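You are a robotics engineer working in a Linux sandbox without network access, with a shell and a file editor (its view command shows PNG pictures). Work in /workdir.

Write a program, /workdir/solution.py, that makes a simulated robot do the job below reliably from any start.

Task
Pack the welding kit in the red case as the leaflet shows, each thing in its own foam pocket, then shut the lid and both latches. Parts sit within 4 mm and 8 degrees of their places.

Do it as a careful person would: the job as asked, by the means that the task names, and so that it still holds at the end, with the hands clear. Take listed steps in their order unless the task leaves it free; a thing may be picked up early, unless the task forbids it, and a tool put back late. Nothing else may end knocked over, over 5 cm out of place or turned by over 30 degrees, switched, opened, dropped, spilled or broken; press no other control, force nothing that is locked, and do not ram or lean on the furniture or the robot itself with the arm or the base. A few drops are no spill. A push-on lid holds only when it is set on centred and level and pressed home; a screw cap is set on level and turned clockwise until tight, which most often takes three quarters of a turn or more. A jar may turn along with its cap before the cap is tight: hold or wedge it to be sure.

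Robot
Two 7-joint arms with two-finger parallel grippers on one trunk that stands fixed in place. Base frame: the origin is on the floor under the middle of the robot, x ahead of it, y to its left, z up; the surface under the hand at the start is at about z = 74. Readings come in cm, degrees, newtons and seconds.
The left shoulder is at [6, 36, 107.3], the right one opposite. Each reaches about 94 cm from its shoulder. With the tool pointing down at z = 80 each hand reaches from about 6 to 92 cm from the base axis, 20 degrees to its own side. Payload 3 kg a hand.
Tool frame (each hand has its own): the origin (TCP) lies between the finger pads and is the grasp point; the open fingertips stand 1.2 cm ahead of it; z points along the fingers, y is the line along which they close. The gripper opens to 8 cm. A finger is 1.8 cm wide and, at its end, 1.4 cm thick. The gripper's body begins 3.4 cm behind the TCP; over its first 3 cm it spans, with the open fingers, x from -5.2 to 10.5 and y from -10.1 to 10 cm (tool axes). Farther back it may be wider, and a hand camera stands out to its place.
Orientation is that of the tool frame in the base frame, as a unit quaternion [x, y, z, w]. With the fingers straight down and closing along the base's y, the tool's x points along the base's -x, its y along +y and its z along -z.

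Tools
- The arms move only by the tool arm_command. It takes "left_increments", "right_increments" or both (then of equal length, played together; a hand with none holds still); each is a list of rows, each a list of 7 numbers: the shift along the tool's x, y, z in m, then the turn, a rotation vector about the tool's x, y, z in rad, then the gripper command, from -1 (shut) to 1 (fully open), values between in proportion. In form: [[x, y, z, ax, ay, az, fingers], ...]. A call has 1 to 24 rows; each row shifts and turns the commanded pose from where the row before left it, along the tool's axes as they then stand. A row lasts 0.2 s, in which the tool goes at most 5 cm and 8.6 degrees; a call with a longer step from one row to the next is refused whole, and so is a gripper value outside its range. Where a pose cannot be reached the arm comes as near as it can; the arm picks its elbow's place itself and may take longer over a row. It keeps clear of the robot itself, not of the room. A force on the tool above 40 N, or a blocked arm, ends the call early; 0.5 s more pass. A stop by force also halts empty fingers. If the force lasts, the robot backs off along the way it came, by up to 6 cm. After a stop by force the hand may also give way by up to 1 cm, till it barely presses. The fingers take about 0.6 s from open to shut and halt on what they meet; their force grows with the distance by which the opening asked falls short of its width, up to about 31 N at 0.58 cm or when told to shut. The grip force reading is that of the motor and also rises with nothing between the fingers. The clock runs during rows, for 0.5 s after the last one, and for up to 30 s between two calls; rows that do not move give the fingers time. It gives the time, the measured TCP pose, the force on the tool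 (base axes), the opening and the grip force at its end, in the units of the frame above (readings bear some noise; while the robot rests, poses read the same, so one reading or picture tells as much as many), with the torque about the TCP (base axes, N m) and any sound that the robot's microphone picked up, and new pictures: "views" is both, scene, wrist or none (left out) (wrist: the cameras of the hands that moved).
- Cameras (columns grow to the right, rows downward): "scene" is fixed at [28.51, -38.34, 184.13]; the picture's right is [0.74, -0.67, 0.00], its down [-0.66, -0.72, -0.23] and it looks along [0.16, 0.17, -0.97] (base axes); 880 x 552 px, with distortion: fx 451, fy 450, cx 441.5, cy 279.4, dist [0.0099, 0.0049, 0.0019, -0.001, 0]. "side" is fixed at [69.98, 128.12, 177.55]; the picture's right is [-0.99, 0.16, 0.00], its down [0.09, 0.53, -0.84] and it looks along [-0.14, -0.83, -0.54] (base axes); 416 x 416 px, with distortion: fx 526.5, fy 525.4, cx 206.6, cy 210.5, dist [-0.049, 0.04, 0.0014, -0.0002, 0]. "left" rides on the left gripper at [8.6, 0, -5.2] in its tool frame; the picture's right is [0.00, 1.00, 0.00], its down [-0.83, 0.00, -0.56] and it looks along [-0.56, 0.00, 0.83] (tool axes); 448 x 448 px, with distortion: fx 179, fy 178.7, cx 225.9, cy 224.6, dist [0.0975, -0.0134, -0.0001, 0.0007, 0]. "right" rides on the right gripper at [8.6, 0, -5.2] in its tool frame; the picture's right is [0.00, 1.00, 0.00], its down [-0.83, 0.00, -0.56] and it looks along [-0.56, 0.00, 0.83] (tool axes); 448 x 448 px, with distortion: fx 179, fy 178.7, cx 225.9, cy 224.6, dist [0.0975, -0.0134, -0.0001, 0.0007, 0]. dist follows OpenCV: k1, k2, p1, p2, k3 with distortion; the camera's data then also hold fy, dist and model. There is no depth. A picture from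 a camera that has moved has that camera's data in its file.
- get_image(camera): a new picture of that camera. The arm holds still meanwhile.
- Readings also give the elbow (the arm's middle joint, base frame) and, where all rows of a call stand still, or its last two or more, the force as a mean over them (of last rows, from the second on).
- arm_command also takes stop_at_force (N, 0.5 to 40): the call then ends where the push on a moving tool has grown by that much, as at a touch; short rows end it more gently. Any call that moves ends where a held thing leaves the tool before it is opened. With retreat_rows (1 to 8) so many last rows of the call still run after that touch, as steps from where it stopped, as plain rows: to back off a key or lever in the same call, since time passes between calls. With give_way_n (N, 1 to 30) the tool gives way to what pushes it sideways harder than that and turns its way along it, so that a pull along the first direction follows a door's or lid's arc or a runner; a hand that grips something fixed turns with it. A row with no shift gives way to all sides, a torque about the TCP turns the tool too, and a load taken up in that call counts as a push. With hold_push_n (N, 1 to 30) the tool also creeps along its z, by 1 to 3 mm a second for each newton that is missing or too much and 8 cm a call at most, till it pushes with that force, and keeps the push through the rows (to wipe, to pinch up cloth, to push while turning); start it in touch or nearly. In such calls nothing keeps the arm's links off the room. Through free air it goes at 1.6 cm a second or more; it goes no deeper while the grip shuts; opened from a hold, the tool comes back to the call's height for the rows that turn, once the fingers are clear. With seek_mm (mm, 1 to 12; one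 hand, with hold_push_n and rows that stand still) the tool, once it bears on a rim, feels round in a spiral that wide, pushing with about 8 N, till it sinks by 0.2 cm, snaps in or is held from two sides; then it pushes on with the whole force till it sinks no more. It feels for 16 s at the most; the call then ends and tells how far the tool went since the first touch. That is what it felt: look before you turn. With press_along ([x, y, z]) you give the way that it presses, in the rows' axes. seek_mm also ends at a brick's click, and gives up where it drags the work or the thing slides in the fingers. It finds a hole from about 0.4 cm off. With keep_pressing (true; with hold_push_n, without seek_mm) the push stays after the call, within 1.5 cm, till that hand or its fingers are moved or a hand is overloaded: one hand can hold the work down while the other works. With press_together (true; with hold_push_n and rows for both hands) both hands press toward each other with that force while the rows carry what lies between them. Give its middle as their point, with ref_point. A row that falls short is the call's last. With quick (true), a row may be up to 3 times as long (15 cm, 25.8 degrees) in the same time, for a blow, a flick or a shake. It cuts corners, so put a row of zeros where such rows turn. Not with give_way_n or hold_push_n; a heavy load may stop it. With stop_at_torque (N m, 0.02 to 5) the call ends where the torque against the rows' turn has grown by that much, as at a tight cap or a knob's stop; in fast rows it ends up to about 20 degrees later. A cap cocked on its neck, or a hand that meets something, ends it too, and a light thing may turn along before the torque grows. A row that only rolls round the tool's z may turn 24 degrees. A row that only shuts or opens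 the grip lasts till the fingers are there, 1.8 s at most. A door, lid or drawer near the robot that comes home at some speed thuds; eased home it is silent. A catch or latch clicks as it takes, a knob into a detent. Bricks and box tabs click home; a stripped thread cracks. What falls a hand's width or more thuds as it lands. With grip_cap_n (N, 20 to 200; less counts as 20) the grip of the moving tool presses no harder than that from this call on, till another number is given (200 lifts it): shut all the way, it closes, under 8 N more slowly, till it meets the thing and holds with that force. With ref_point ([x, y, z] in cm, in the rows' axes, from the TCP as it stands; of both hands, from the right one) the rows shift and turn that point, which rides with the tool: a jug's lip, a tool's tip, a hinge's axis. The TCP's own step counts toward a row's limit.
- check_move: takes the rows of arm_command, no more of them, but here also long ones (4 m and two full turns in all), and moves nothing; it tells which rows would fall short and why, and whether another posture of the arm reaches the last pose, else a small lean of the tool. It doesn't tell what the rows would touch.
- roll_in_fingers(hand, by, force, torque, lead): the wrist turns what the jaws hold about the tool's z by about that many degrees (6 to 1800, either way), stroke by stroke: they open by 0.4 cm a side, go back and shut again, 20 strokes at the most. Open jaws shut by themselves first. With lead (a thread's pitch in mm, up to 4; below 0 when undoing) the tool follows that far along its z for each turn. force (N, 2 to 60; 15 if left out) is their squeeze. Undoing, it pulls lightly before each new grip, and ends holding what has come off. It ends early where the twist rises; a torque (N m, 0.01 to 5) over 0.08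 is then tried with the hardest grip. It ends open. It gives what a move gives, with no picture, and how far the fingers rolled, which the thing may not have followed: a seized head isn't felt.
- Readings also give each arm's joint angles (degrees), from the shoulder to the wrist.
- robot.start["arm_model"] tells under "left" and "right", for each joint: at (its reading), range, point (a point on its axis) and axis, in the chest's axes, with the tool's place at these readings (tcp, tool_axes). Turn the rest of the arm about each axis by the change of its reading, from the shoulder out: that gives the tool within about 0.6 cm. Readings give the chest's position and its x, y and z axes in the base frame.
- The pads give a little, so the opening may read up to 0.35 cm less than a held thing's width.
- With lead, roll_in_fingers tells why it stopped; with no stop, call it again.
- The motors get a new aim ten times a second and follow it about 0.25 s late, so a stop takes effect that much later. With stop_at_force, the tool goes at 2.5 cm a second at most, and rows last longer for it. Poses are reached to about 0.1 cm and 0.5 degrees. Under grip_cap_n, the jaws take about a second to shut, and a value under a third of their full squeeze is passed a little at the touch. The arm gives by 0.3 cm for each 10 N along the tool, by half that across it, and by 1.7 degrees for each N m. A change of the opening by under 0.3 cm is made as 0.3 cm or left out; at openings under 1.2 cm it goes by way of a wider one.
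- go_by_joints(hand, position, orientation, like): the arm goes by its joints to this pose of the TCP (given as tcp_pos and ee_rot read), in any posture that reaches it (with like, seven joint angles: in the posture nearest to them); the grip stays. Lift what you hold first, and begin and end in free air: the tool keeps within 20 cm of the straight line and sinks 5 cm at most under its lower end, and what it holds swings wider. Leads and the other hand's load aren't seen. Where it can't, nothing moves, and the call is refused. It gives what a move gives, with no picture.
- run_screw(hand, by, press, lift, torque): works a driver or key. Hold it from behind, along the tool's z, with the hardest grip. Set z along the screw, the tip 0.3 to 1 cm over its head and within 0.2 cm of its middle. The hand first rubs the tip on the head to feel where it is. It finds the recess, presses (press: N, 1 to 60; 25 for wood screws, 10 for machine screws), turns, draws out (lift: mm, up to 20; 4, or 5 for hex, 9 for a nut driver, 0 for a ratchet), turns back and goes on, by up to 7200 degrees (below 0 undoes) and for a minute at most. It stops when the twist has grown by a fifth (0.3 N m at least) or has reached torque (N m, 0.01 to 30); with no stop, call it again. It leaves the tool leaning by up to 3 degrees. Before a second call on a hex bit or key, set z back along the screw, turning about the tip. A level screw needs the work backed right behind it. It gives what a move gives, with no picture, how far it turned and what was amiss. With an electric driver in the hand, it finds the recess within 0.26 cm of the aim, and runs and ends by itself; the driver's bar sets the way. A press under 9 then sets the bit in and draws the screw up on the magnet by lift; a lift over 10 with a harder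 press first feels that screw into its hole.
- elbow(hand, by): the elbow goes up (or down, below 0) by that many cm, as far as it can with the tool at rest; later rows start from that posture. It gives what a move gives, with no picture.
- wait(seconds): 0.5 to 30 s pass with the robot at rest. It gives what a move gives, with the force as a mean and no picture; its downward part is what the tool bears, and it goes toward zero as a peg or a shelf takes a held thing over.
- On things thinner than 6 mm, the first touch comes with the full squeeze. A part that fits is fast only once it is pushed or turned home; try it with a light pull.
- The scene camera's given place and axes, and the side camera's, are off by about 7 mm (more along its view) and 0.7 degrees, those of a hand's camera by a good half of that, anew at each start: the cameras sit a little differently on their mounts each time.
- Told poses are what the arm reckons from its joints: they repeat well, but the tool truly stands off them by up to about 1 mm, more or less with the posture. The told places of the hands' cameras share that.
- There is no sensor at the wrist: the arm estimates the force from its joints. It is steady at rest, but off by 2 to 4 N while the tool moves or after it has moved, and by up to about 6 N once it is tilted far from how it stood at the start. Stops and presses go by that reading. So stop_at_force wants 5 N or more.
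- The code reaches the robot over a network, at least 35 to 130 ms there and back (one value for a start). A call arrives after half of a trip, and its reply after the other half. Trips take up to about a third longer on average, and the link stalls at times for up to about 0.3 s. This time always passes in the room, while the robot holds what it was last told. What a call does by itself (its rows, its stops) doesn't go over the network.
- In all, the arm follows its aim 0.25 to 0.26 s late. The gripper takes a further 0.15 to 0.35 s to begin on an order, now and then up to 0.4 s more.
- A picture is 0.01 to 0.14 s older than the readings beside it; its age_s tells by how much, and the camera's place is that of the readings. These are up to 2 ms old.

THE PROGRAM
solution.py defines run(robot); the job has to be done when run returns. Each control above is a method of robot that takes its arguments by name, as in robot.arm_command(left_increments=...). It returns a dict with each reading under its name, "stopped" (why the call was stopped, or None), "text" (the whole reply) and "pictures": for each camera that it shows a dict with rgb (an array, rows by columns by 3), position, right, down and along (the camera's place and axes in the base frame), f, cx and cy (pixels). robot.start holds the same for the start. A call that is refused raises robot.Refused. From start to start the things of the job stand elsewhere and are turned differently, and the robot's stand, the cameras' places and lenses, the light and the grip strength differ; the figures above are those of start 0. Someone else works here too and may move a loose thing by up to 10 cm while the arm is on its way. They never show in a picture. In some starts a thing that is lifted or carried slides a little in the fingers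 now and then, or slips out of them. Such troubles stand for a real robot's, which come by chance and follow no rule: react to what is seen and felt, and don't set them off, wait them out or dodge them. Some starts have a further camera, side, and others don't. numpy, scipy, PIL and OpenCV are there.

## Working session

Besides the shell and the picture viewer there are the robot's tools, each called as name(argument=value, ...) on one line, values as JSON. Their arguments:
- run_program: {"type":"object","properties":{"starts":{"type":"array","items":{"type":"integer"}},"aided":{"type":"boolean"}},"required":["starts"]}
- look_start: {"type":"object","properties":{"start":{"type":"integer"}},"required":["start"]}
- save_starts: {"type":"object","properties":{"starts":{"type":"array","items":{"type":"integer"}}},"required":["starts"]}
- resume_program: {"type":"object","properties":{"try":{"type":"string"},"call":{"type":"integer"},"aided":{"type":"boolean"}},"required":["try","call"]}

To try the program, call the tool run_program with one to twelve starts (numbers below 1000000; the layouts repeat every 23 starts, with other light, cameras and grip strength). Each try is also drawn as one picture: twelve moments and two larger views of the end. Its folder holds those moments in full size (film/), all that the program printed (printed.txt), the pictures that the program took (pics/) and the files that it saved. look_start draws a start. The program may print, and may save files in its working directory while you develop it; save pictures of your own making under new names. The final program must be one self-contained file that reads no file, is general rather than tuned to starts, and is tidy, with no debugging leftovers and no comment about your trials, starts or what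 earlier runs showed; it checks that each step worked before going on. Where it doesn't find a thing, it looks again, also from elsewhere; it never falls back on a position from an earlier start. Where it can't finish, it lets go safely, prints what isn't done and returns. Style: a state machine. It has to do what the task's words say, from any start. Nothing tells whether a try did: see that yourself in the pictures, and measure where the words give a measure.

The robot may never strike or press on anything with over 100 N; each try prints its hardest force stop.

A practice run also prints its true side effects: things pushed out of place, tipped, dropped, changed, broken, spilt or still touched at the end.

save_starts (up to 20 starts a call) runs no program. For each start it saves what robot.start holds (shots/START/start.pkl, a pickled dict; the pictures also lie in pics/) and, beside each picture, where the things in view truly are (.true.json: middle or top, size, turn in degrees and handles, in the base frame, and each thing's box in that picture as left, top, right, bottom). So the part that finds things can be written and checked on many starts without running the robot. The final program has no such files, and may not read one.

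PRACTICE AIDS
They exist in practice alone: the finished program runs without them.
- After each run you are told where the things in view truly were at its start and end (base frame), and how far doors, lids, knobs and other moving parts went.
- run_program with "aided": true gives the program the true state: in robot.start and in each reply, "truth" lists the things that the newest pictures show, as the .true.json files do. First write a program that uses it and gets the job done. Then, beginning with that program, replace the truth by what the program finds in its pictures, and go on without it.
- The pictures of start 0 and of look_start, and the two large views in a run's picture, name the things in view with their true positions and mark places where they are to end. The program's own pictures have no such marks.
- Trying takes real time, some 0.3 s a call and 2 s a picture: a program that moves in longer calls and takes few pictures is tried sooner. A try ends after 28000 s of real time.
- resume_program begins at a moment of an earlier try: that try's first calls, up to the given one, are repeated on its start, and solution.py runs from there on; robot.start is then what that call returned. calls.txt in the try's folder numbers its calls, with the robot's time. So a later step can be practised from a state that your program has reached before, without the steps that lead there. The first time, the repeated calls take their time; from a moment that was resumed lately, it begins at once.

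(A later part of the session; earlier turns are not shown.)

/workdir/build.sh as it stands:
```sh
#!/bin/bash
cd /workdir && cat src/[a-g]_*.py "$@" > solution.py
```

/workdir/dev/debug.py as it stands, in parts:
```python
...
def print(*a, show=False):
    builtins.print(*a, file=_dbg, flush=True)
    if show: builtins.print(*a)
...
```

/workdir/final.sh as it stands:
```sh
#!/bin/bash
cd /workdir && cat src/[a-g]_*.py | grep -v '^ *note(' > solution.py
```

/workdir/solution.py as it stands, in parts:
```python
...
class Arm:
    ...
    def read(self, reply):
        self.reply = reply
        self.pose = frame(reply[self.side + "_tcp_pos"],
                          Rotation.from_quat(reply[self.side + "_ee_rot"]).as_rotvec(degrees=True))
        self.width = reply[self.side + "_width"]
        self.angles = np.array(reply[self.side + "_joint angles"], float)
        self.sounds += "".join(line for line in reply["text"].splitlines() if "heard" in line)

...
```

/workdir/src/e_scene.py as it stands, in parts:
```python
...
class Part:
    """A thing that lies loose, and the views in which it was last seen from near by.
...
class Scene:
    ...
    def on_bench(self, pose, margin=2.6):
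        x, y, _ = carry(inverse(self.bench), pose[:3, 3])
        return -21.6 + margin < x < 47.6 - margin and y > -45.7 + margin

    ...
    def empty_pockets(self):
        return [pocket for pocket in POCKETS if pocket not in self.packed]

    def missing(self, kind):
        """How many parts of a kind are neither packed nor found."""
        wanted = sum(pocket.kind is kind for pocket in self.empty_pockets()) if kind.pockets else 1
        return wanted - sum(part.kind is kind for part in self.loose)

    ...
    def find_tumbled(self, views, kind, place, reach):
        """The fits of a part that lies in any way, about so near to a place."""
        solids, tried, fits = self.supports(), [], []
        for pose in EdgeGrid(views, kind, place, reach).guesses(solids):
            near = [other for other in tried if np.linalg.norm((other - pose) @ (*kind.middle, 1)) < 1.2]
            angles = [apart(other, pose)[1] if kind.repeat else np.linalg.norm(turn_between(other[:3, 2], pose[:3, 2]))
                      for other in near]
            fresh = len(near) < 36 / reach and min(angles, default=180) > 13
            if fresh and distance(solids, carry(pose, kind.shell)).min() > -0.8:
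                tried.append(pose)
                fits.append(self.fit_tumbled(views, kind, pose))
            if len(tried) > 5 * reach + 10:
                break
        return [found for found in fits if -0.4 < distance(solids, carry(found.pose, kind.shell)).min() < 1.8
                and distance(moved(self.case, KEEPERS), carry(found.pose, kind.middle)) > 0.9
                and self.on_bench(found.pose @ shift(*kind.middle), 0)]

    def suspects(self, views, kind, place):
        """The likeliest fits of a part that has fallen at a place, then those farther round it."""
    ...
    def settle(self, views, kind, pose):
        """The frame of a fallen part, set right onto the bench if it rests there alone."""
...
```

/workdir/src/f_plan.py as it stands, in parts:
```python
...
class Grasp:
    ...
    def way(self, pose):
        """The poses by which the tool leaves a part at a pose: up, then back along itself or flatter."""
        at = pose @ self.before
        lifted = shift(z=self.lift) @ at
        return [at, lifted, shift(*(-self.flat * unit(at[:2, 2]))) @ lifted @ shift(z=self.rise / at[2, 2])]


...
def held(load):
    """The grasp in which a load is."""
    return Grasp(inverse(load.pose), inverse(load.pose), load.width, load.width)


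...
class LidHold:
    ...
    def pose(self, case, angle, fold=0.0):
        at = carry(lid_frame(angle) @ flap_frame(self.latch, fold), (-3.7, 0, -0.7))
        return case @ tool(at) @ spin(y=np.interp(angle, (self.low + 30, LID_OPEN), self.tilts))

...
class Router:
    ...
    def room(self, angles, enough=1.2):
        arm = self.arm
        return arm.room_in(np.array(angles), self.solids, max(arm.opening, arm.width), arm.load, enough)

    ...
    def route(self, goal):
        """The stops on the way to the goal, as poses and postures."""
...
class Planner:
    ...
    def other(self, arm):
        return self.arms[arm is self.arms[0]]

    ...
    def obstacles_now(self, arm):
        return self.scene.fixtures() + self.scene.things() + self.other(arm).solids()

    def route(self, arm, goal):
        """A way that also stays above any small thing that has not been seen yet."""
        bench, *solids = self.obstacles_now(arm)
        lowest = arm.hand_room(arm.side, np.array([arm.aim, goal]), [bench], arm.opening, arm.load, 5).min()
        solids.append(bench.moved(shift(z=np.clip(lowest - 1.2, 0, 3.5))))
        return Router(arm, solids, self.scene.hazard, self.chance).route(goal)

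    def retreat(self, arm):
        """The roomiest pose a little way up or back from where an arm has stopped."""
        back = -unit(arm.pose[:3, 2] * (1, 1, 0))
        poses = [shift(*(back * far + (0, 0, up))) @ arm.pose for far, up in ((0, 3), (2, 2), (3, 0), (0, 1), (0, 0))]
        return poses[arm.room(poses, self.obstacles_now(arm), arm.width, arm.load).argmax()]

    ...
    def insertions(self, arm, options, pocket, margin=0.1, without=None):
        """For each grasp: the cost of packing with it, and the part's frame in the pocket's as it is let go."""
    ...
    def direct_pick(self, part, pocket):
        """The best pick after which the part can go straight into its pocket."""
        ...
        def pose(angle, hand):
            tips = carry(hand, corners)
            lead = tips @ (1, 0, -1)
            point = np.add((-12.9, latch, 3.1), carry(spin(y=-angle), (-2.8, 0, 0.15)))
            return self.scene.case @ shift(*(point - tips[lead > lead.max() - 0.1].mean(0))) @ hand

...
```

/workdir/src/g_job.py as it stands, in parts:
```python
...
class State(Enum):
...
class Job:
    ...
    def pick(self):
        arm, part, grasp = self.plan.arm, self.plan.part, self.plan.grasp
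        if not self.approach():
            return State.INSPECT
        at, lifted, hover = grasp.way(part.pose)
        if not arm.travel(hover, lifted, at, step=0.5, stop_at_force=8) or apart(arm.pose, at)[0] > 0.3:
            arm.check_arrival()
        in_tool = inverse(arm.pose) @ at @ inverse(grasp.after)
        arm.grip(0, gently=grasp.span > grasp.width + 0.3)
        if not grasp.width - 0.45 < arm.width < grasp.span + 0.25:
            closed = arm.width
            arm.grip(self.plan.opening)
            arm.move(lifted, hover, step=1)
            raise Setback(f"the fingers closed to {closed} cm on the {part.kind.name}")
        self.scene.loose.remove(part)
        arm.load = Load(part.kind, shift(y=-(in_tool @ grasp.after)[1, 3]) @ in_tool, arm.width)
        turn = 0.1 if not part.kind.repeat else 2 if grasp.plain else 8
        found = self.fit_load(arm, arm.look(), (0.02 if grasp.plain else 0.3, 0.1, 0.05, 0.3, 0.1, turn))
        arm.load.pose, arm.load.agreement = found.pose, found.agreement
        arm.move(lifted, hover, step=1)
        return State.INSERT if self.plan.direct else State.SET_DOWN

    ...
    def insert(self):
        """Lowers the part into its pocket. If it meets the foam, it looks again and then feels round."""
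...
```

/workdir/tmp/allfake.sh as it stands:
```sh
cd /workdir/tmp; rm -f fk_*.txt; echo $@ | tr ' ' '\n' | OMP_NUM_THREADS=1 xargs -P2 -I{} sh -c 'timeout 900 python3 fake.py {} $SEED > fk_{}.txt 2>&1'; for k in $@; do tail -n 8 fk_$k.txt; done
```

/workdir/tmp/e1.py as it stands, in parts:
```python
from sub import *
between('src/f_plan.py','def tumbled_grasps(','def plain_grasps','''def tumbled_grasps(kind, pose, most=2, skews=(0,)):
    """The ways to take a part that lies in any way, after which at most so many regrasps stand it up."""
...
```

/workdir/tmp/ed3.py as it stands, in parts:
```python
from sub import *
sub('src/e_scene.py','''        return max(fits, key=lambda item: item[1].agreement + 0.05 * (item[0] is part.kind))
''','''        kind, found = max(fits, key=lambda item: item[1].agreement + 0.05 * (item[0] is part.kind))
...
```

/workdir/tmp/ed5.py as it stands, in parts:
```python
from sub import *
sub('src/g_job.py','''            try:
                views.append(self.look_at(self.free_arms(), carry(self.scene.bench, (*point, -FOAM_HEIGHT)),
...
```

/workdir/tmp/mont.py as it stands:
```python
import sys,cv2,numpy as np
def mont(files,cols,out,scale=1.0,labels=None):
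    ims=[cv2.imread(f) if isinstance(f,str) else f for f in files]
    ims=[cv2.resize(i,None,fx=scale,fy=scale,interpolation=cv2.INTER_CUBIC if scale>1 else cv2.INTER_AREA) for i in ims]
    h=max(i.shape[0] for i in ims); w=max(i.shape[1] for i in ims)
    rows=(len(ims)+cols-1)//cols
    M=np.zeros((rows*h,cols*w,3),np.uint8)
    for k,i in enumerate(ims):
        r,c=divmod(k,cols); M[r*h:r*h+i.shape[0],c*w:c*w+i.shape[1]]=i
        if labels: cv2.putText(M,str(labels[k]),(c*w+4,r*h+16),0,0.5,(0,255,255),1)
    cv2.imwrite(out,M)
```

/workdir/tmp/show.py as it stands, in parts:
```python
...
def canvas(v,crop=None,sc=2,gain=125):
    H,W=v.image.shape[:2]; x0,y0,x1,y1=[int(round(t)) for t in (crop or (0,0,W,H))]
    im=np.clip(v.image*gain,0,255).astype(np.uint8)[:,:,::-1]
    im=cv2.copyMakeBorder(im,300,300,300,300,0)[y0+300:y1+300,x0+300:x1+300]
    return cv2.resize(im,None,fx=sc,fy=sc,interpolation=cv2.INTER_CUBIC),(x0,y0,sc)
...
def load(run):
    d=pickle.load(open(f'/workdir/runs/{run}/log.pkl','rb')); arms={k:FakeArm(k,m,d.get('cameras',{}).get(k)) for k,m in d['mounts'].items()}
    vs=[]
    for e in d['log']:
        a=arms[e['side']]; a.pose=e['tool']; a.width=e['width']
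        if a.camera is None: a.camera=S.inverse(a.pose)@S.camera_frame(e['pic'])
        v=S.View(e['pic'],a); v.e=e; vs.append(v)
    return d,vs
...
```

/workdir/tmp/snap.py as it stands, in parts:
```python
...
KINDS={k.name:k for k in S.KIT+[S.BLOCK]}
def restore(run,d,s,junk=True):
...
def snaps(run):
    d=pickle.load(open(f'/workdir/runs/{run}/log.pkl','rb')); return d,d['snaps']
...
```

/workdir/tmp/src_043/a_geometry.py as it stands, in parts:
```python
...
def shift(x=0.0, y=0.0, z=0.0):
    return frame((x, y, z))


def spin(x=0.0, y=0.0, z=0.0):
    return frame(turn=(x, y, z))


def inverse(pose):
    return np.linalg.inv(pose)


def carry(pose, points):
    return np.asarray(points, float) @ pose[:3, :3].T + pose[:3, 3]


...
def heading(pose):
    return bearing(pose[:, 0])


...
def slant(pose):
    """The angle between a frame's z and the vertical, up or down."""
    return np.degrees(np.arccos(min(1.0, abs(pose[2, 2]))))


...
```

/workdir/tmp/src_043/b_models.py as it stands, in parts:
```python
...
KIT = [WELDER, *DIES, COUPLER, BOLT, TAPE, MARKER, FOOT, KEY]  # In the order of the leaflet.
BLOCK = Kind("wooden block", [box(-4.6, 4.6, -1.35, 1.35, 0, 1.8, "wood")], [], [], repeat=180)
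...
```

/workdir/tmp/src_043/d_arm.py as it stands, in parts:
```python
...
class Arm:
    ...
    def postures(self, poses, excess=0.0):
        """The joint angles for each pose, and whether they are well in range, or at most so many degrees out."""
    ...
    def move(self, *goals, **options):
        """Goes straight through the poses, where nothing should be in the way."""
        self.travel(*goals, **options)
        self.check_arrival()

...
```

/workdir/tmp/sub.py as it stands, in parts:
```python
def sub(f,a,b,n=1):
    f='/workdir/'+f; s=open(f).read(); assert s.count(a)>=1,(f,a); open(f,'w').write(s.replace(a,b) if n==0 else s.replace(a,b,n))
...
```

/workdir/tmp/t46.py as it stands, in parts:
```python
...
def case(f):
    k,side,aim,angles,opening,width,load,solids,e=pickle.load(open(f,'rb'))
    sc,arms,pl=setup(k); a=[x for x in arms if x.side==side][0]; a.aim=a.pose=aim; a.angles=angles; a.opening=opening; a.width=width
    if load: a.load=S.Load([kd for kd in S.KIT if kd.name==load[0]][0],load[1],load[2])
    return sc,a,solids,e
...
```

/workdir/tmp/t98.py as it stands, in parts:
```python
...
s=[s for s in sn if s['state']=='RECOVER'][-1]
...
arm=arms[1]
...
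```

```bash
cd /workdir; for r in runs/044_*; do echo "== $r: $(grep -v '^\[\|^ \|^mounts' $r/debug.txt | cut -c1-70 | tr '\n' '|' | cut -c1-620)"; done; grep -n "large nose" runs/044_start273/debug.txt | cut -c1-150 | head -40
```

```text
== runs/044_start253: The kit is packed, the lid shut and both latches closed.|
== runs/044_start256: The kit is packed, the lid shut and both latches closed.|
== runs/044_start257: PICK: the welder has slipped out of the fingers|SET_DOWN: the marker has slipped out of the fingers|SET_DOWN: the marker has slipped out of the fingers|The kit is packed, the lid shut and both latches closed.|
== runs/044_start260: INSERT: the large nose die has slipped out of the fingers|INSERT: the large nose die has slipped out of the fingers|INSERT: the stand foot has slipped out of the fingers|The kit is packed, the lid shut and both latches closed.|
== runs/044_start263: SET_DOWN: the stand foot has slipped out of the fingers|The kit is packed, the lid shut and both latches closed.|
== runs/044_start264: INSERT: the small cup die has slipped out of the fingers|PICK: the small cup die has slipped out of the fingers|The kit is packed, the lid shut and both latches closed.|
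== runs/044_start266: The kit is packed, the lid shut and both latches closed.|
== runs/044_start267: The kit is packed, the lid shut and both latches closed.|
== runs/044_start268: PICK: the fingers closed to 0.0 cm on the stand foot|The kit is packed, the lid shut and both latches closed.|
== runs/044_start270: SET_DOWN: the stand foot has slipped out of the fingers|PICK: the fingers closed to 0.41 cm on the stand foot|SET_DOWN: the stand foot has slipped out of the fingers|PICK: the medium cup die has slipped out of the fingers|INSERT: the bolt has slipped out of the fingers|The kit is packed, the lid shut and both latches closed.|
== runs/044_start272: PICK: the medium cup die has slipped out of the fingers|INSERT: the stand foot has slipped out of the fingers|The kit is packed, the lid shut and both latches closed.|
== runs/044_start273: INSERT: the large nose die has slipped out of the fingers|SET_DOWN: the marker has slipped out of the fingers|Not done: pack the large nose die, pack the coupler, pack the coupler,|
115:[705s cpu111 call337] INSPECT large nose die [-20.   38.3] left yaw0 slant8 skew0 open4.3 lid105.0 direct 
117:[712s cpu112 call341] PICK large nose die [-20.1  38.3] left yaw0 slant8 skew0 open4.3 lid105.0 direct 
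123:INSERT: the large nose die has slipped out of the fingers
191:Not done: pack the large nose die, pack the coupler, pack the coupler, pack the bolt, pack the bolt, pack the bolt, pack the tape measure, pack th
```

```bash
cd /workdir; sed -n 115,192p runs/044_start273/debug.txt | cut -c1-130 | grep -v "CHOOSE $" | head -60; ls runs/044_start273/film
```

```text
[705s cpu111 call337] INSPECT large nose die [-20.   38.3] left yaw0 slant8 skew0 open4.3 lid105.0 direct 
   #74 inspect 0.73 n64 d[-0.04 -0.06 -0.01] r[0. 0. 0.] z73.98 t0
[712s cpu112 call341] PICK large nose die [-20.1  38.3] left yaw0 slant8 skew0 open4.3 lid105.0 direct 
   #75 hover 0.81 n146 d[ 0.02  0.01 -0.09] r[0. 0. 0.] z73.90 t0
   #75 last 0.97 n82 d[ 0.05  0.01 -0.  ] r[ 0. -0. -0.] z73.89 t0
   #76 load 0.85 n55 d[ 0.02 -0.01  0.1 ] r[0. 0. 0.]
[725s cpu112 call348] INSERT 
      call349 arm_command [] stopped in row 6 (left hand): the held thing left the tool; the commanded pose is now the measured on
INSERT: the large nose die has slipped out of the fingers
[727s cpu112 call349] RECOVER 
   #77 case 1.00 n542 d[ 0.03 -0.05 -0.05] r[ 0.   0.  -0.2] z76.16 t0
[739s cpu113 call356] TRACE 
   #85 guess 0.36 n107 d[12.3  10.43  2.25] r[-87.8  96.9  -1.4] z79.25 t131
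   #85 traced 0.35 n391 d[14.78 14.65 -0.35] r[104.4  -6.2  -1.2] z76.65 t105
   #88 guess 0.36 n156 d[13.8  12.49  0.61] r[ 92.  108.1   7.6] z77.61 t142
   #88 traced 0.22 n325 d[13.88 12.84  0.14] r[ 91.5 103.6   4.6] z77.14 t138
   #91 guess 0.36 n268 d[  9.09 -15.96   0.49] r[59.   5.2  0.7] z77.49 t59
   #91 traced 0.24 n346 d[  7.72 -19.15   5.39] r[ -1.  154.4   3.1] z82.39 t154
[866s cpu248 call397] CHOOSE woodenblo(-10,39,0) tapemeasu(-18,-16,8) standfoot(26,31,67) key(15,-26,-90) marker(25,-12,-20) coupl
[866s cpu248 call397] SEARCH 
   #105 case 0.99 n325 d[-0.01  0.03 -0.02] r[-0.   0.   0.1] z76.15 t0
   #108 case 0.98 n263 d[0.11 0.   0.02] r[ 0.1 -0.  -0. ] z76.16 t0
[1118s cpu270 call517] CHOOSE woodenblo(-10,39,0) tapemeasu(-18,-16,8) standfoot(26,31,67) key(15,-26,-90) marker(25,-12,-20) coup
[1118s cpu273 call517] INSPECT marker [ 25.  -12.2] right yaw-145 slant22 skew35 open4.5 lid12.0  
   #112 inspect 0.76 n57 d[-0.09 -0.27 -0.  ] r[-0.   0.   0.2] z74.02 t0
[1133s cpu274 call521] CHOOSE woodenblo(-10,39,0) tapemeasu(-18,-16,8) standfoot(26,31,67) key(15,-26,-90) marker(25,-12,-20) coup
[1133s cpu276 call521] PICK marker [ 24.9 -12.5] right yaw-145 slant22 skew35 open4.5 lid12.0  
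   #113 hover 0.77 n103 d[-0.01 -0.01 -0.  ] r[-0.   0.   0.1] z74.02 t0
   #113 last 0.80 n46 d[-0.    0.01 -0.  ] r[-0.   0.   0.3] z74.02 t0
   #114 load 0.35 n16 d[0.15 0.01 0.  ] r[-0.   0.  -0.1]
[1160s cpu277 call533] SET_DOWN 
      call552 arm_command [] stopped in row 8 (right hand): the held thing left the tool; the commanded pose is now the measured o
SET_DOWN: the marker has slipped out of the fingers
[1194s cpu280 call552] RECOVER 
[1196s cpu280 call553] TRACE 
   #122 guess 0.82 n298 d[ 0.38 -4.72 -3.  ] r[-1.1  4.  28.2] z74.00 t4
   #122 traced 0.81 n415 d[ 0.43 -4.67 -3.  ] r[ 0.2 -0.8 28.3] z74.00 t1
[1244s cpu299 call571] CHOOSE woodenblo(-10,39,0) tapemeasu(-18,-16,8) standfoot(26,31,67) key(15,-26,-90) coupler(14,35) coupler(
[1244s cpu302 call571] INSPECT stand foot [29.4  6.8] right yaw-163 slant28 skew20 open4.1 lid12.0  
   #123 inspect 1.00 n54 d[-0.05 -0.05  0.  ] r[-0.   0.   0.3] z73.93 t0
[1266s cpu303 call576] CHOOSE woodenblo(-10,39,0) tapemeasu(-18,-16,8) standfoot(26,31,67) key(15,-26,-90) coupler(14,35) coupler(
[1266s cpu305 call576] PICK stand foot [29.3  6.8] right yaw-163 slant28 skew20 open4.1 lid12.0  
   #124 hover 1.00 n108 d[-0.01  0.01 -0.  ] r[-0.  -0.   0.1] z73.93 t0
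   #124 last 1.00 n54 d[-0.01  0.   -0.  ] r[ 0.  -0.   0.1] z73.93 t0
   #125 load 0.99 n38 d[0.12 0.01 0.03] r[-0.  -0.   0.1]
[1281s cpu306 call583] SET_DOWN 
   #126 load 0.94 n36 d[-0.  0.  0.] r[-0. -0.  0.]
   set d[ 0.02  0.   -0.07] r[-0.  -0.2  0.1] F[ 2.  -0.7 -3.3] w1.97 q[-48.  24.   4. 142.  64.  30.  30.] ()
[1334s cpu309 call609] CHOOSE woodenblo(-10,39,0) tapemeasu(-18,-16,8) standfoot(26,31,67) key(15,-26,-90) coupler(14,35) coupler(
[1334s cpu311 call609] SEARCH 
   #130 case 1.00 n358 d[ 0.   -0.01  0.02] r[0.1 0.  0.1] z76.18 t0
   #146 case 0.99 n358 d[ 0.02 -0.07 -0.  ] r[-0.  -0.  -0.1] z76.18 t0
   #149 case 0.99 n255 d[ 0.04 -0.01 -0.04] r[-0.  -0.   0.1] z76.14 t0
[1704s cpu338 call777] CHOOSE woodenblo(-10,39,0) tapemeasu(-18,-16,8) standfoot(26,31,67) key(15,-26,-90) coupler(14,35) coupler(
[1704s cpu341 call777] SEARCH 
   #156 case 1.00 n360 d[0.06 0.   0.03] r[ 0.   0.  -0.1] z76.17 t0
   #172 case 1.00 n292 d[ 0.05 -0.04  0.03] r[-0.1 -0.  -0.1] z76.20 t0
   #175 case 0.99 n262 d[ 0.08 -0.01 -0.02] r[0.1 0.  0.1] z76.17 t0
[2040s cpu368 call933] CHOOSE woodenblo(-10,39,0) tapemeasu(-18,-16,8) standfoot(26,31,67) key(15,-26,-90) coupler(14,35) coupler(
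[2040s cpu371 call933] SEARCH 
00_0s.png
01_77s.png
02_127s.png
03_287s.png
04_478s.png
05_817s.png
06_1010s.png
07_1398s.png
08_1727s.png
09_2372s.png
10_2769s.png
11_3163s.png
```

```bash
cd /workdir/tmp; cat > t143.py <<'E'
from show import *
d,vs=load('044_start273')
for i,v in enumerate(vs):
    if 68<=i<=84:
        t=[t for t in v.e['truth'] or [] if 'large nose' in t['name']]
        print(i,v.e['side'],S.carry(S.inverse(d['case']),v.eye).round(0),t and (t[0]['centre'],t[0]['tilt'],t[0]['yaw']))
print(d['case'][:3,3])
E
python3 t143.py
```

```text
68 left [-17.  16.  13.] ([21.5, 4.3, 75.9], 0, 72.0)
69 left [-9. 30. 11.] ([21.5, 4.3, 75.9], 0, 72.0)
70 left [-17.  30.  11.] ([21.5, 4.3, 75.9], 0, 72.0)
71 left [-17.  30.   6.] ([21.5, 4.3, 75.9], 0, 72.0)
72 left [-17.  11.  13.] ([21.5, 4.3, 75.9], 0, 72.0)
73 left [-17.  11.  13.] ([21.5, 4.3, 75.9], 0, 72.0)
74 left [-20.  39.  12.] ([21.5, 4.3, 75.9], 0, 72.0)
75 left [-27.  39.  13.] ([21.5, 4.3, 75.9], 0, 72.0)
76 left [-28.  39.   8.] ([21.5, 4.2, 75.9], 0, 72.0)
77 right [-9.  4. 27.] ([18.2, 4.0, 74.9], 137, 91.0)
78 left [-14.  38.  23.] ([18.2, 4.0, 74.9], 137, 91.0)
79 left [-23.  38.  15.] ([18.2, 4.0, 74.9], 137, 91.0)
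80 right [-13.  28.  15.] ([18.2, 4.0, 74.9], 137, 92.0)
81 right [-4. 38. 15.] ([18.2, 4.0, 74.9], 136, 92.0)
82 left [-13.  48.  15.] ([18.2, 4.1, 74.9], 136, 93.0)
83 left [-3. 51. 13.] ([18.2, 4.1, 74.9], 136, 94.0)
84 left [-7. 50. 12.] ([18.2, 4.1, 74.9], 136, 94.0)
[ 41.53 -34.04  76.18]
```

```bash
cd /workdir/tmp; cat > t144.py <<'E'
from show import *
d,vs=load('044_start273')
ims=[canvas(vs[i],None,1,150)[0] for i in (76,78,79,80,82,81)]
cv2.imwrite('m.png',np.vstack([np.hstack(ims[:3]),np.hstack(ims[3:])]))
E
python3 t144.py
```

```text
(no output)
```

View /workdir/tmp/m.png

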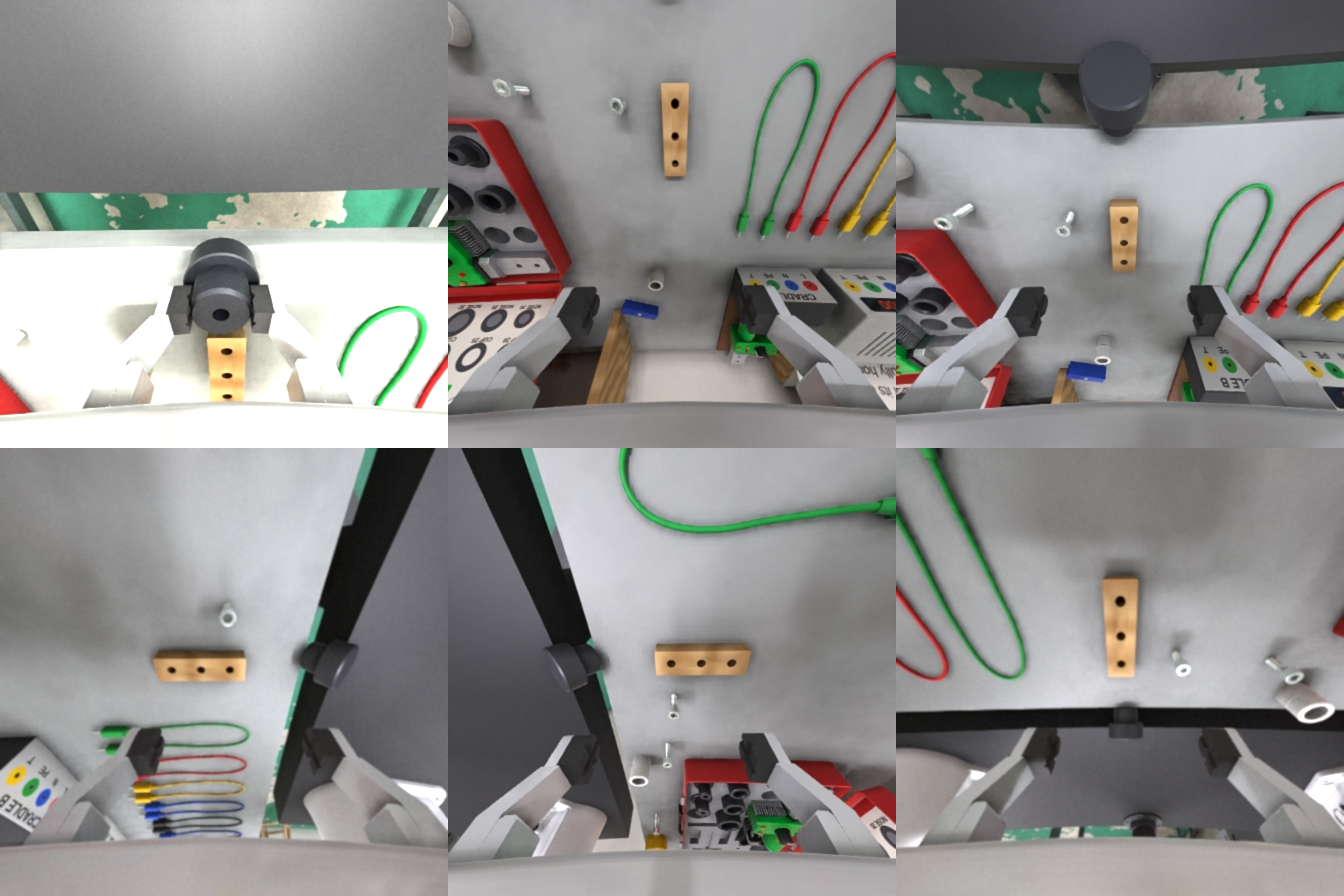

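```bash
cd /workdir; cp -r src tmp/src_044; grep -n "^FURNITURE" -A8 src/b_models.py; grep -n "^BENCH\b" src/b_models.py; python3 - <<'E'
import sys; sys.path.insert(0,'/workdir/tmp')
from sub import sub
sub('src/e_scene.py','''
                and self.on_bench(found.pose @ shift(*kind.middle), 0)]''',''']''')
sub('src/f_plan.py','''    def retreat(self, arm):''','''    def way_up(self, arm, lifted, hover):
        """The poses by which a load rises. From near the bench's edge it first goes inward at a low height, if it can."""
        scene, solids = self.scene, self.obstacles_now(arm)[1:]
        wanted = -12 - carry(inverse(scene.bench) @ lifted @ arm.load.pose, arm.load.kind.middle)[0]
        low, unseen = shift(z=0.5) @ lifted, any(scene.missing(kind) > 0 for kind in KIT + [BLOCK])
        for far, yaw in itertools.product(() if unseen else np.arange(wanted, 1.5, -1.5), (0, 30, -30, 50, -50)):
            step = (scene.bench @ spin(z=yaw))[:3, 0] * far / np.cos(np.radians(yaw))
            corner, end = shift(*step) @ low, shift(*step) @ hover
            poses = np.vstack([np.linspace(low, corner, 2 + int(far))[1:], np.linspace(corner, end, 5)])
            if arm.room(poses, solids, arm.width, arm.load).min() > 1.0:
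                return [low, corner, end]
        return [lifted, hover]

    def retreat(self, arm):''')
sub('src/g_job.py','''        arm.move(lifted, hover, step=1)
        return State.INSERT if''','''        arm.move(*self.planner.way_up(arm, lifted, hover), step=1)
        return State.INSERT if''')
E
./build.sh; cd tmp; cat > t145.py <<'E'
from snap import *
from show import load
d,ss=snaps('044_start273'); s=[s for s in ss if s['call']==356][-1]
sc,arms,pl=restore('044_start273',d,s); _,vs=load('044_start273')
kind=KINDS[s['lost'][0]]; lost=S.Part(kind,s['lost'][1]); place=lost.middle*(1,1,0)+(0,0,77); print(place)
import time; t=time.time()
g=next(sc.suspects(vs[78:83],kind,place)); print(g.agreement,g.count,S.carry(g.pose,kind.middle),np.degrees(np.arccos(g.pose[2,2])),time.time()-t)
p=S.Part(kind,sc.settle(vs[78:83],kind,g.pose),vs[78:83]); sc.loose.append(p)
k=pl.pick(p,sc.empty_pockets()[0]); print(k and (k.arm.side,S.slant(p.pose@k.grasp.before),S.heading(p.pose@k.grasp.before),(p.pose@k.grasp.before)[:3,3],k.opening),time.time()-t)
E
timeout 300 python3 t145.py
```

```text
49:FURNITURE = STAND + LEAFLET + [box(-60, 50, -56, -45.7, -20, 100), box(47.6, 58, -50, 150, -20, 100),
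50-                     box(14, 47.6, 49, 66, -FOAM_HEIGHT, 5.5), box(13, 47.6, 64, 110, -FOAM_HEIGHT, 9),
51-                     box(24, 47.6, 60, 110, 9, 45)]
52-
53-
54-def lid_frame(angle):
55-    """How the lid is moved from shut when it stands open by an angle."""
56-    return frame(HINGE, (0, angle, 0)) @ inverse(frame(HINGE))
57-
45:BENCH = box(-21.6, 47.6, -45.7, 150, -6, -FOAM_HEIGHT)
[27.9  4.  77. ]
0.5625613067466749 508 [18.2  4.  74.8] 130.67902575406453 87.39873933792114
('left', np.float64(7.999999999999981), np.float64(-179.31074581110798), array([17.5,  4. , 76.2]), np.float64(5.755697754765985)) 90.50893807411194
```

```bash
cd /workdir; ./build.sh dev/debug.py; cd tmp; timeout 560 bash allfake.sh 20 14 | grep -v "out of reach"; cat > t146.py <<'E'
from show import *
ims=[cv2.resize(cv2.imread(f'/workdir/tmp/fake/{k}/tr.png')[150:430,20:480],None,fx=1.5,fy=1.5) for k in (20,14)]
d,vs=load('044_start257')
n=[x[0] for x in d['notes'] if x[1]=='check'][-1]
row=np.hstack([canvas(vs[i],None,1,150)[0] for i in (n-2,n-1,n)])
top=np.hstack(ims); top=top[:,:row.shape[1]]
cv2.imwrite('m.png',np.vstack([top,row]))
E
python3 t146.py
```

```text
L20 t1405 cpu102 swings201 lid3 set5 The kit is packed, the lid shut and both latches closed.
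L14 t1585 cpu133 swings258 lid5 set2 The kit is packed, the lid shut and both latches closed.
```

View /workdir/tmp/m.png

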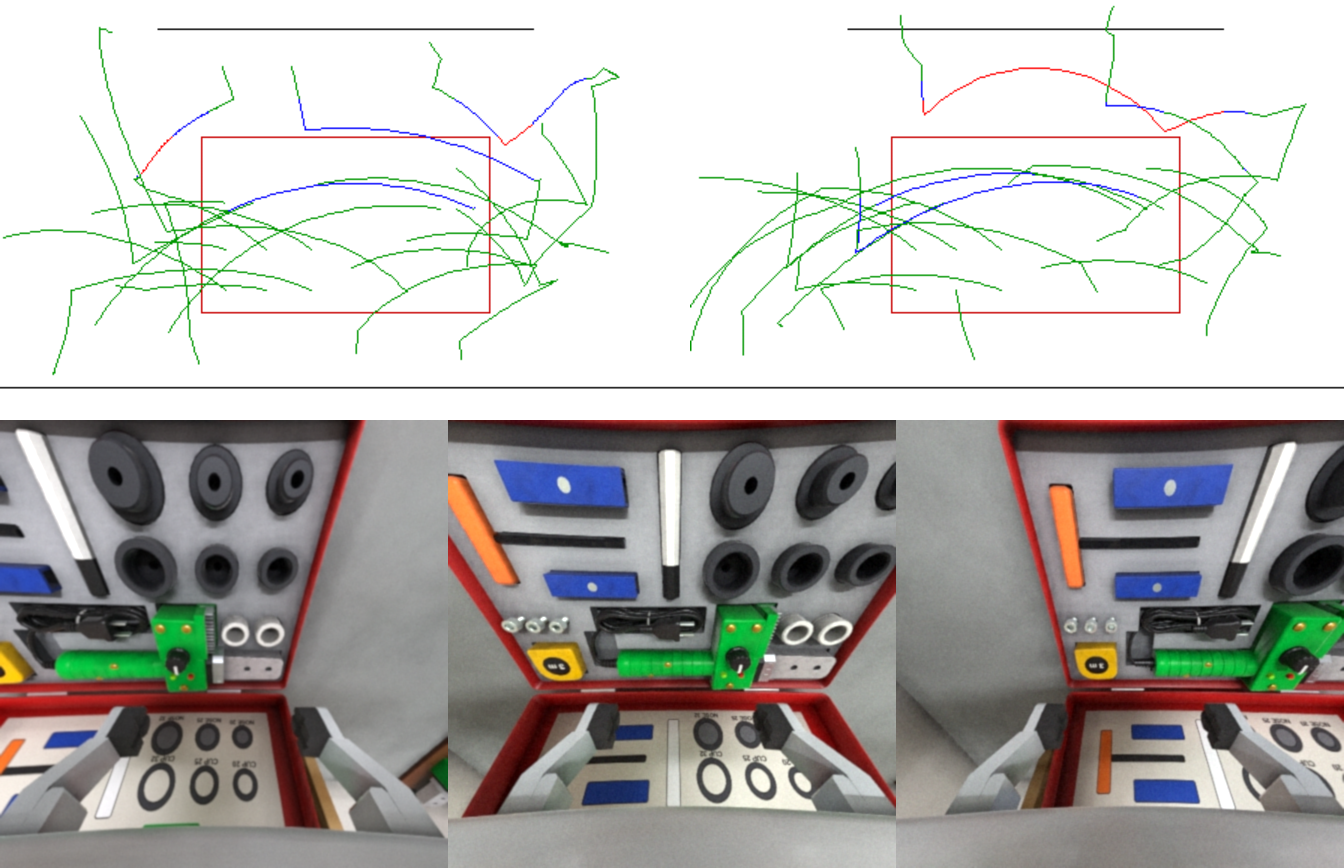

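```bash
cd /workdir; python3 - <<'E'
import sys; sys.path.insert(0,'/workdir/tmp')
from sub import sub
sub('src/f_plan.py','''        low, unseen = shift(z=0.5) @ lifted, any(scene.missing(kind) > 0 for kind in KIT + [BLOCK])
''','''        unseen = any(scene.missing(kind) > (kind is arm.load.kind) for kind in KIT + [BLOCK])
        low = shift(z=0.5) @ lifted
''')
E
./build.sh dev/debug.py; cd tmp; timeout 560 bash allfake.sh 20 14 | grep -v "out of reach"; python3 t146.py; python3 - <<'E'
import cv2
cv2.imwrite('/workdir/tmp/m.png',cv2.imread('/workdir/tmp/m.png')[:420])
E
for r in ../runs/044_*; do grep -m1 "CHOOSE w" $r/debug.txt | cut -d']' -f2 | tr ' ' '\n' | grep -c "(" ; grep -m1 "CHOOSE w" $r/debug.txt | grep -c woodenblo; done | tr '\n' ' '
```

```text
L20 t1405 cpu91 swings201 lid3 set5 The kit is packed, the lid shut and both latches closed.
L14 t1585 cpu118 swings258 lid5 set2 The kit is packed, the lid shut and both latches closed.
18 1 18 1 18 1 18 1 18 1 18 1 18 1 18 1 18 1 18 1 18 1 18 1 
```

View /workdir/tmp/m.png

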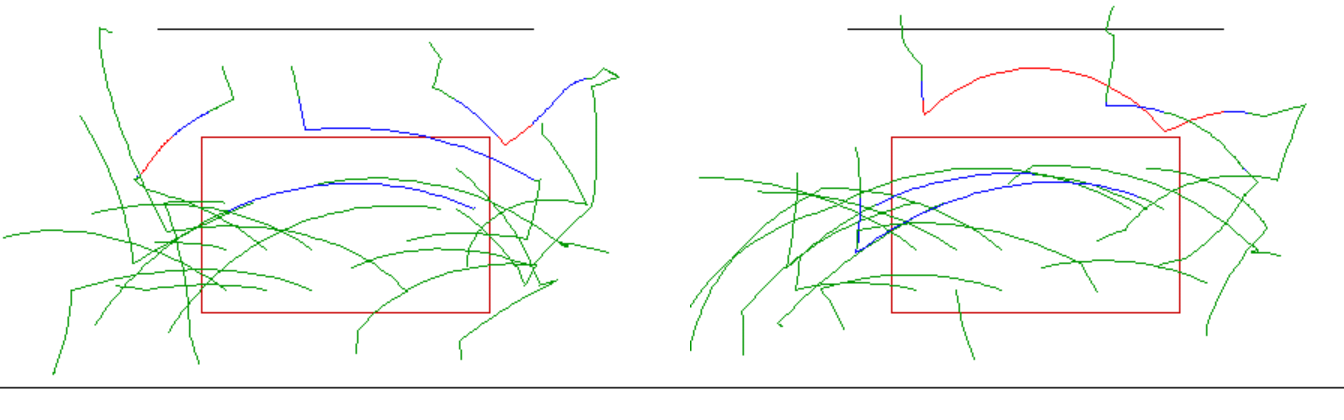

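```bash
cd /workdir/tmp; grep -m1 "CHOOSE w" fake/20/debug.txt | grep -c woodenblo; cat > t147.py <<'E'
from snap import *
import time
for run in sys.argv[1:]:
    d,ss=snaps(run); done=set(); out=[]
    for s in ss:
        if s['state']!='CHOOSE' or s['hold']: continue
        sc,arms,pl=restore(run,d,s)
        if not sc.empty_pockets(): continue
        po=sc.empty_pockets()[0]
        for p in [p for p in sc.loose if p.kind is po.kind and not p.fallen]:
            u=S.carry(S.inverse(sc.bench),p.middle); key=(p.kind.name,round(u[1]/3))
            if u[0]>-13.5 or key in done: continue
            done.add(key); k=pl.direct_pick(p,po)
            if not k: continue
            at,lifted,hover=k.grasp.way(p.pose); a=k.arm; sc.loose.remove(p); a.load=k.grasp.load(p.kind); a.width=k.grasp.width; t=time.time()
            w=pl.way_up(a,lifted,hover); dt=time.time()-t
            e=S.carry(S.inverse(sc.bench)@w[-1]@a.load.pose,p.kind.middle)
            a.pose=a.aim=w[-1]; a.angles=a.postures([w[-1]])[0][0]; a.opening=0
            c,seat=pl.insertions(a,[S.held(a.load)],po,0)[0]
            try: n=len(pl.route(a,S.shift(z=po.kind.depth+4.3-seat[2,3])@sc.case@po.pose@seat@S.inverse(a.load.pose)))
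            except S.NoWay: n='FAIL'
            out.append(f"{p.kind.name[:8]}({u[0]:.0f},{u[1]:.0f})->"+(f"({e[0]:.0f},{e[1]:.0f})" if len(w)==3 else "up")+f"/{n}")
            sc,arms,pl=restore(run,d,s); break
    print(run[-3:],' '.join(out),flush=True)
E
(OMP_NUM_THREADS=1 python3 t147.py 044_start253 044_start257 044_start260 044_start264 044_start266 044_start273 > o0.txt 2>&1 & OMP_NUM_THREADS=1 python3 t147.py 044_start256 044_start263 044_start267 044_start268 044_start270 044_start272 > o1.txt 2>&1; wait); cat o0.txt o1.txt
```

```text
0
253 small no(-19,37)->(-13,31)/2 medium n(-16,26)->(-13,24)/2 bolt(-14,41)->(-11,43)/6 bolt(-18,11)->up/FAIL
257 small cu(-17,19)->up/FAIL medium n(-17,12)->(-15,12)/1 coupler(-17,29)->(-12,32)/4 bolt(-14,24)->(-12,24)/5 bolt(-18,41)->(-12,44)/7
260 coupler(-16,42)->(-10,47)/4 bolt(-16,25)->(-12,27)/4
264 small cu(-17,20)->up/FAIL medium c(-16,26)->(-12,26)/2 small no(-17,7)->up/FAIL bolt(-17,35)->up/FAIL bolt(-20,25)->(-12,25)/2 tape mea(-14,-25)->(-12,-25)/2
266 medium c(-14,25)->(-12,25)/1 small no(-17,3)->up/FAIL bolt(-18,34)->up/FAIL
273 large no(-20,38)->up/4
256 medium n(-14,32)->(-12,32)/2 large no(-18,5)->up/FAIL
263 medium c(-14,45)->(-12,45)/5 small no(-18,20)->(-12,24)/2 coupler(-17,38)->up/5 stand fo(-15,31)->(-12,31)/FAIL
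267 large cu(-19,45)->(-10,54)/14 medium n(-17,7)->up/FAIL large no(-14,24)->up/FAIL coupler(-17,38)->up/4 tape mea(-14,-24)->up/FAIL
268 small cu(-18,38)->up/FAIL coupler(-17,29)->(-12,29)/5 bolt(-15,45)->(-12,45)/6 tape mea(-18,10)->up/FAIL marker(-18,-5)->up/3
270 medium c(-17,16)->(-15,16)/2 small no(-16,26)->(-11,26)/2 medium n(-17,45)->(-10,45)/3 bolt(-18,11)->(-15,11)/3
272 medium c(-14,29)->(-12,29)/3 small no(-17,3)->up/FAIL large no(-15,43)->(-11,43)/3 bolt(-16,8)->up/4 tape mea(-16,-25)->(-11,-25)/2
```

```bash
cd /workdir; python3 - <<'E'
import sys; sys.path.insert(0,'/workdir/tmp')
from sub import sub
sub('src/f_plan.py','''(0, 30, -30, 50, -50)):
            step''','''(0, -30, 30, -50)):
            step''')
sub('tmp/t147.py','''            at,lifted,hover''','''            o=pl.other(k.arm); o.pose=o.aim=o.parking; o.angles=o.postures([o.parking])[0][0]
            at,lifted,hover''')
E
./build.sh dev/debug.py; cd tmp; (OMP_NUM_THREADS=1 python3 t147.py 044_start253 044_start257 044_start260 044_start264 044_start266 044_start273 > o0.txt 2>&1 & OMP_NUM_THREADS=1 python3 t147.py 044_start256 044_start263 044_start267 044_start268 044_start270 044_start272 > o1.txt 2>&1; wait); cat o0.txt o1.txt; grep -n -B3 -A3 "over 40\|40 N" ../runs/044_start270/debug.txt | cut -c1-170 | head -20
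```

```text
253 small no(-19,37)->(-13,31)/2 medium n(-16,26)->(-13,24)/2 bolt(-14,41)->up/5 bolt(-18,11)->(-15,11)/5
257 small cu(-17,19)->(-15,18)/3 medium n(-17,12)->(-15,12)/1 coupler(-17,29)->(-12,32)/4 bolt(-14,24)->(-12,24)/5 bolt(-18,41)->(-12,44)/7
260 coupler(-16,42)->up/3 bolt(-16,25)->(-12,27)/4
264 small cu(-17,20)->(-15,20)/3 medium c(-16,26)->(-12,26)/2 small no(-17,7)->(-15,7)/2 bolt(-17,35)->(-15,34)/3 bolt(-20,25)->(-12,25)/2 tape mea(-14,-25)->(-12,-25)/2
266 medium c(-14,25)->(-12,25)/1 small no(-17,3)->up/2 bolt(-18,34)->(-12,34)/4
273 large no(-20,38)->up/4
256 medium n(-14,32)->(-12,32)/2 large no(-18,5)->up/1
263 medium c(-14,45)->(-12,45)/5 small no(-18,20)->(-12,24)/2 coupler(-17,38)->up/5 stand fo(-15,31)->(-12,31)/6
267 large cu(-19,45)->up/14 medium n(-17,7)->(-15,8)/1 large no(-14,24)->(-12,24)/2 coupler(-17,38)->up/4 tape mea(-14,-24)->up/10
268 small cu(-18,38)->up/4 coupler(-17,29)->(-12,29)/5 bolt(-15,45)->(-12,45)/6 tape mea(-18,10)->up/5 marker(-18,-5)->up/3
270 medium c(-17,16)->(-15,16)/2 small no(-16,26)->(-11,26)/2 medium n(-17,45)->(-10,45)/3 bolt(-18,11)->(-15,11)/3
272 medium c(-14,29)->(-12,29)/3 small no(-17,3)->up/2 large no(-15,43)->(-11,43)/3 bolt(-16,8)->up/2 tape mea(-16,-25)->(-11,-25)/2
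262-   #168 load 0.71 n50 d[ 0.    0.01 -0.  ] r[ 0. -0.  0.]
263-   #168 case 0.99 n297 d[-0.01  0.02 -0.01] r[0.1 0.1 0. ] z76.16 t0
264-   down d[ 0.03 -0.02  0.05] r[-0.2 -0.2 -0.1] F[-1.6  1.4  4.4] w1.18 q[53. 59.  2. 71. -3. 50. -3.] (False, 0.0)
265:      call698 arm_command [] stopped in row 2 (left hand): the force on the tool passed its limit at 40 N (the readings are from after the stop); the commanded pose i
266-[1635s cpu508 call699] CHECK 
267-   #169 check 0.77 n64 d[ 0.01 -0.01 -0.05] r[ 1.5 -0.9 -0. ] z74.51 t2
268-[1636s cpu508 call700] CHOOSE 
```

```bash
cd /workdir; sed -n 236,285p runs/044_start270/debug.txt | cut -c1-150
```

```text
      call642 arm_command [] stopped in row 2 (left hand): the force on the tool changed by as much as was asked; the commanded pose now lies on the r
   down d[-0.07 -0.02 -0.04] r[ 0.2 -0.2  0.3] F[ 0.9  0.8 -0.5] w2.79 q[ 36.  31.   1. 126.  -2.  24. -49.] (True, 0.0)
[1529s cpu501 call644] CHECK 
   #158 check 0.98 n88 d[-0.02 -0.01 -0.11] r[-0.5 -0.7  0. ] z74.47 t1
[1530s cpu501 call645] CHOOSE 
[1530s cpu502 call645] INSPECT bolt [17.9 45.1] left yaw-90 slant8 skew0 open2.5 lid105.0 direct 
   #159 inspect 0.91 n53 d[ 0.04 -0.03 -0.  ] r[ 0. -0. -0.] z73.98 t0
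[1540s cpu503 call650] PICK bolt [17.9 45. ] left yaw-90 slant8 skew0 open2.5 lid105.0 direct 
   #160 hover 0.63 n137 d[-0.    0.01 -0.05] r[ 0.  0. -0.] z73.93 t0
   #160 last 0.47 n84 d[-0.02  0.02  0.  ] r[ 0.  0. -0.] z73.93 t0
   #161 load 0.36 n42 d[ 0.   -0.03  0.03] r[-0.  0. -0.]
[1554s cpu504 call657] INSERT 
   #162 load 0.58 n47 d[0.   0.01 0.  ] r[-0.  0. -0.]
   #162 case 1.00 n369 d[-0.04 -0.01 -0.  ] r[-0.1  0.1  0.1] z76.17 t0
   down d[ 0.01 -0.06 -0.07] r[-0.2 -0.  -0.2] F[-0.3  0.7  1.2] w1.2 q[50. 58.  3. 72.  5. 55. 50.] (False, 0.0)
[1587s cpu505 call671] CHECK 
   #163 check 0.60 n61 d[ 0.02  0.   -0.08] r[ 0.4  0.6 -0. ] z74.50 t1
   #164 check 0.81 n63 d[ 0.03 -0.   -0.04] r[-0.1  0.4 -0. ] z74.54 t0
[1592s cpu505 call675] CHOOSE 
[1592s cpu507 call675] INSPECT bolt [-18.   10.8] left yaw0 slant0 skew0 open2.5 lid105.0 direct 
   #165 inspect 0.76 n51 d[ 0.11  0.03 -0.  ] r[-0. -0. -0.] z74.05 t0
[1598s cpu508 call678] PICK bolt [-17.9  10.8] left yaw0 slant0 skew0 open2.5 lid105.0 direct 
   #166 hover 0.67 n151 d[-0.01 -0.   -0.13] r[-0. -0. -0.] z73.92 t0
   #166 last 0.69 n100 d[-0.01 -0.03 -0.  ] r[-0. -0.  0.] z73.92 t0
   #167 load 0.56 n49 d[0.01 0.05 0.06] r[-0.1  0.  -0. ]
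[1610s cpu508 call685] INSERT 
   #168 load 0.71 n50 d[ 0.    0.01 -0.  ] r[ 0. -0.  0.]
   #168 case 0.99 n297 d[-0.01  0.02 -0.01] r[0.1 0.1 0. ] z76.16 t0
   down d[ 0.03 -0.02  0.05] r[-0.2 -0.2 -0.1] F[-1.6  1.4  4.4] w1.18 q[53. 59.  2. 71. -3. 50. -3.] (False, 0.0)
      call698 arm_command [] stopped in row 2 (left hand): the force on the tool passed its limit at 40 N (the readings are from after the stop); the 
[1635s cpu508 call699] CHECK 
   #169 check 0.77 n64 d[ 0.01 -0.01 -0.05] r[ 1.5 -0.9 -0. ] z74.51 t2
[1636s cpu508 call700] CHOOSE 
[1636s cpu509 call700] INSPECT bolt [26.8 31.4] left yaw-45 slant8 skew0 open2.5 lid105.0 direct 
   #170 inspect 0.94 n53 d[-0.03  0.02 -0.  ] r[-0. -0.  0.] z73.98 t0
[1653s cpu512 call706] PICK bolt [26.8 31.4] left yaw-45 slant8 skew0 open2.5 lid105.0 direct 
   #171 hover 0.67 n155 d[-0.    0.   -0.09] r[ 0. -0.  0.] z73.89 t0
   #171 last 0.54 n102 d[-0.01  0.04 -0.  ] r[ 0. -0. -0.] z73.88 t0
   #172 load 0.66 n53 d[0.   0.14 0.02] r[-0. -0. -0.]
[1668s cpu512 call714] INSERT 
      call715 arm_command [] stopped in row 4 (left hand): the held thing left the tool; the commanded pose is now the measured one
INSERT: the bolt has slipped out of the fingers
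[1672s cpu515 call715] RECOVER 
   #173 case 1.00 n418 d[ 0.02 -0.01 -0.04] r[ 0.  -0.1 -0.3] z76.12 t0
[1684s cpu515 call722] CHOOSE 
[1684s cpu515 call722] TRACE 
   #181 guess 0.53 n1012 d[-1.04  6.64 -2.92] r[ -4.4 -76.   -0.1] z74.08 t76
   #181 traced 0.59 n1406 d[-1.02  6.42 -2.67] r[-11.6 -81.7  -3.2] z74.33 t83
[1754s cpu647 call745] CHOOSE woodenblo(-10,39,0) key(24,-28,-12) marker(2,-23,103) tapemeasu(17,-13,-158) standfoot(18,36,90) standfoot(2,42,180) bol
[1754s cpu655 call745] PICK bolt [22.6 41.3] left yaw-101 slant28 skew10 open2.2 lid105.0  
```

```bash
cd /workdir; ./final.sh; cp solution.py tmp/clean_045.py; rm -rf tmp/src_045; cp -r src tmp/src_045; grep -n "note(\|open(\|pickle\|truth\|debug" solution.py; python3 -m pyflakes solution.py 2>/dev/null; python3 -c "import ast;ast.parse(open('solution.py').read())"; awk 'length>125' solution.py | wc -l; wc -l solution.py; head -30 solution.py
```

```text
0
2545 solution.py
"""Packs the pipe welding kit into its case, shuts the lid and closes both latches.

Lengths are in cm and angles in degrees. A frame is a 4 x 4 matrix. The case's frame lies in
the middle of the foam's top, with x toward the hinge and z up. A part's frame lies under its
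middle as it stands in its pocket.
"""
import itertools
from collections import Counter
from contextlib import suppress
from dataclasses import dataclass, replace
from enum import Enum, auto
from functools import lru_cache

import cv2
import numpy as np
from scipy import ndimage
from scipy.sparse.csgraph import dijkstra
from scipy.spatial.distance import cdist
from scipy.spatial.transform import Rotation


# ---------------------------------------------------------------------------- geometry

def frame(at=(0, 0, 0), turn=(0, 0, 0)):
    """The frame at a point, turned by a rotation vector."""
    result = np.eye(4)
    result[:3, :3] = cv2.Rodrigues(np.radians(np.asarray(turn, float)))[0]
    result[:3, 3] = at
    return result
```

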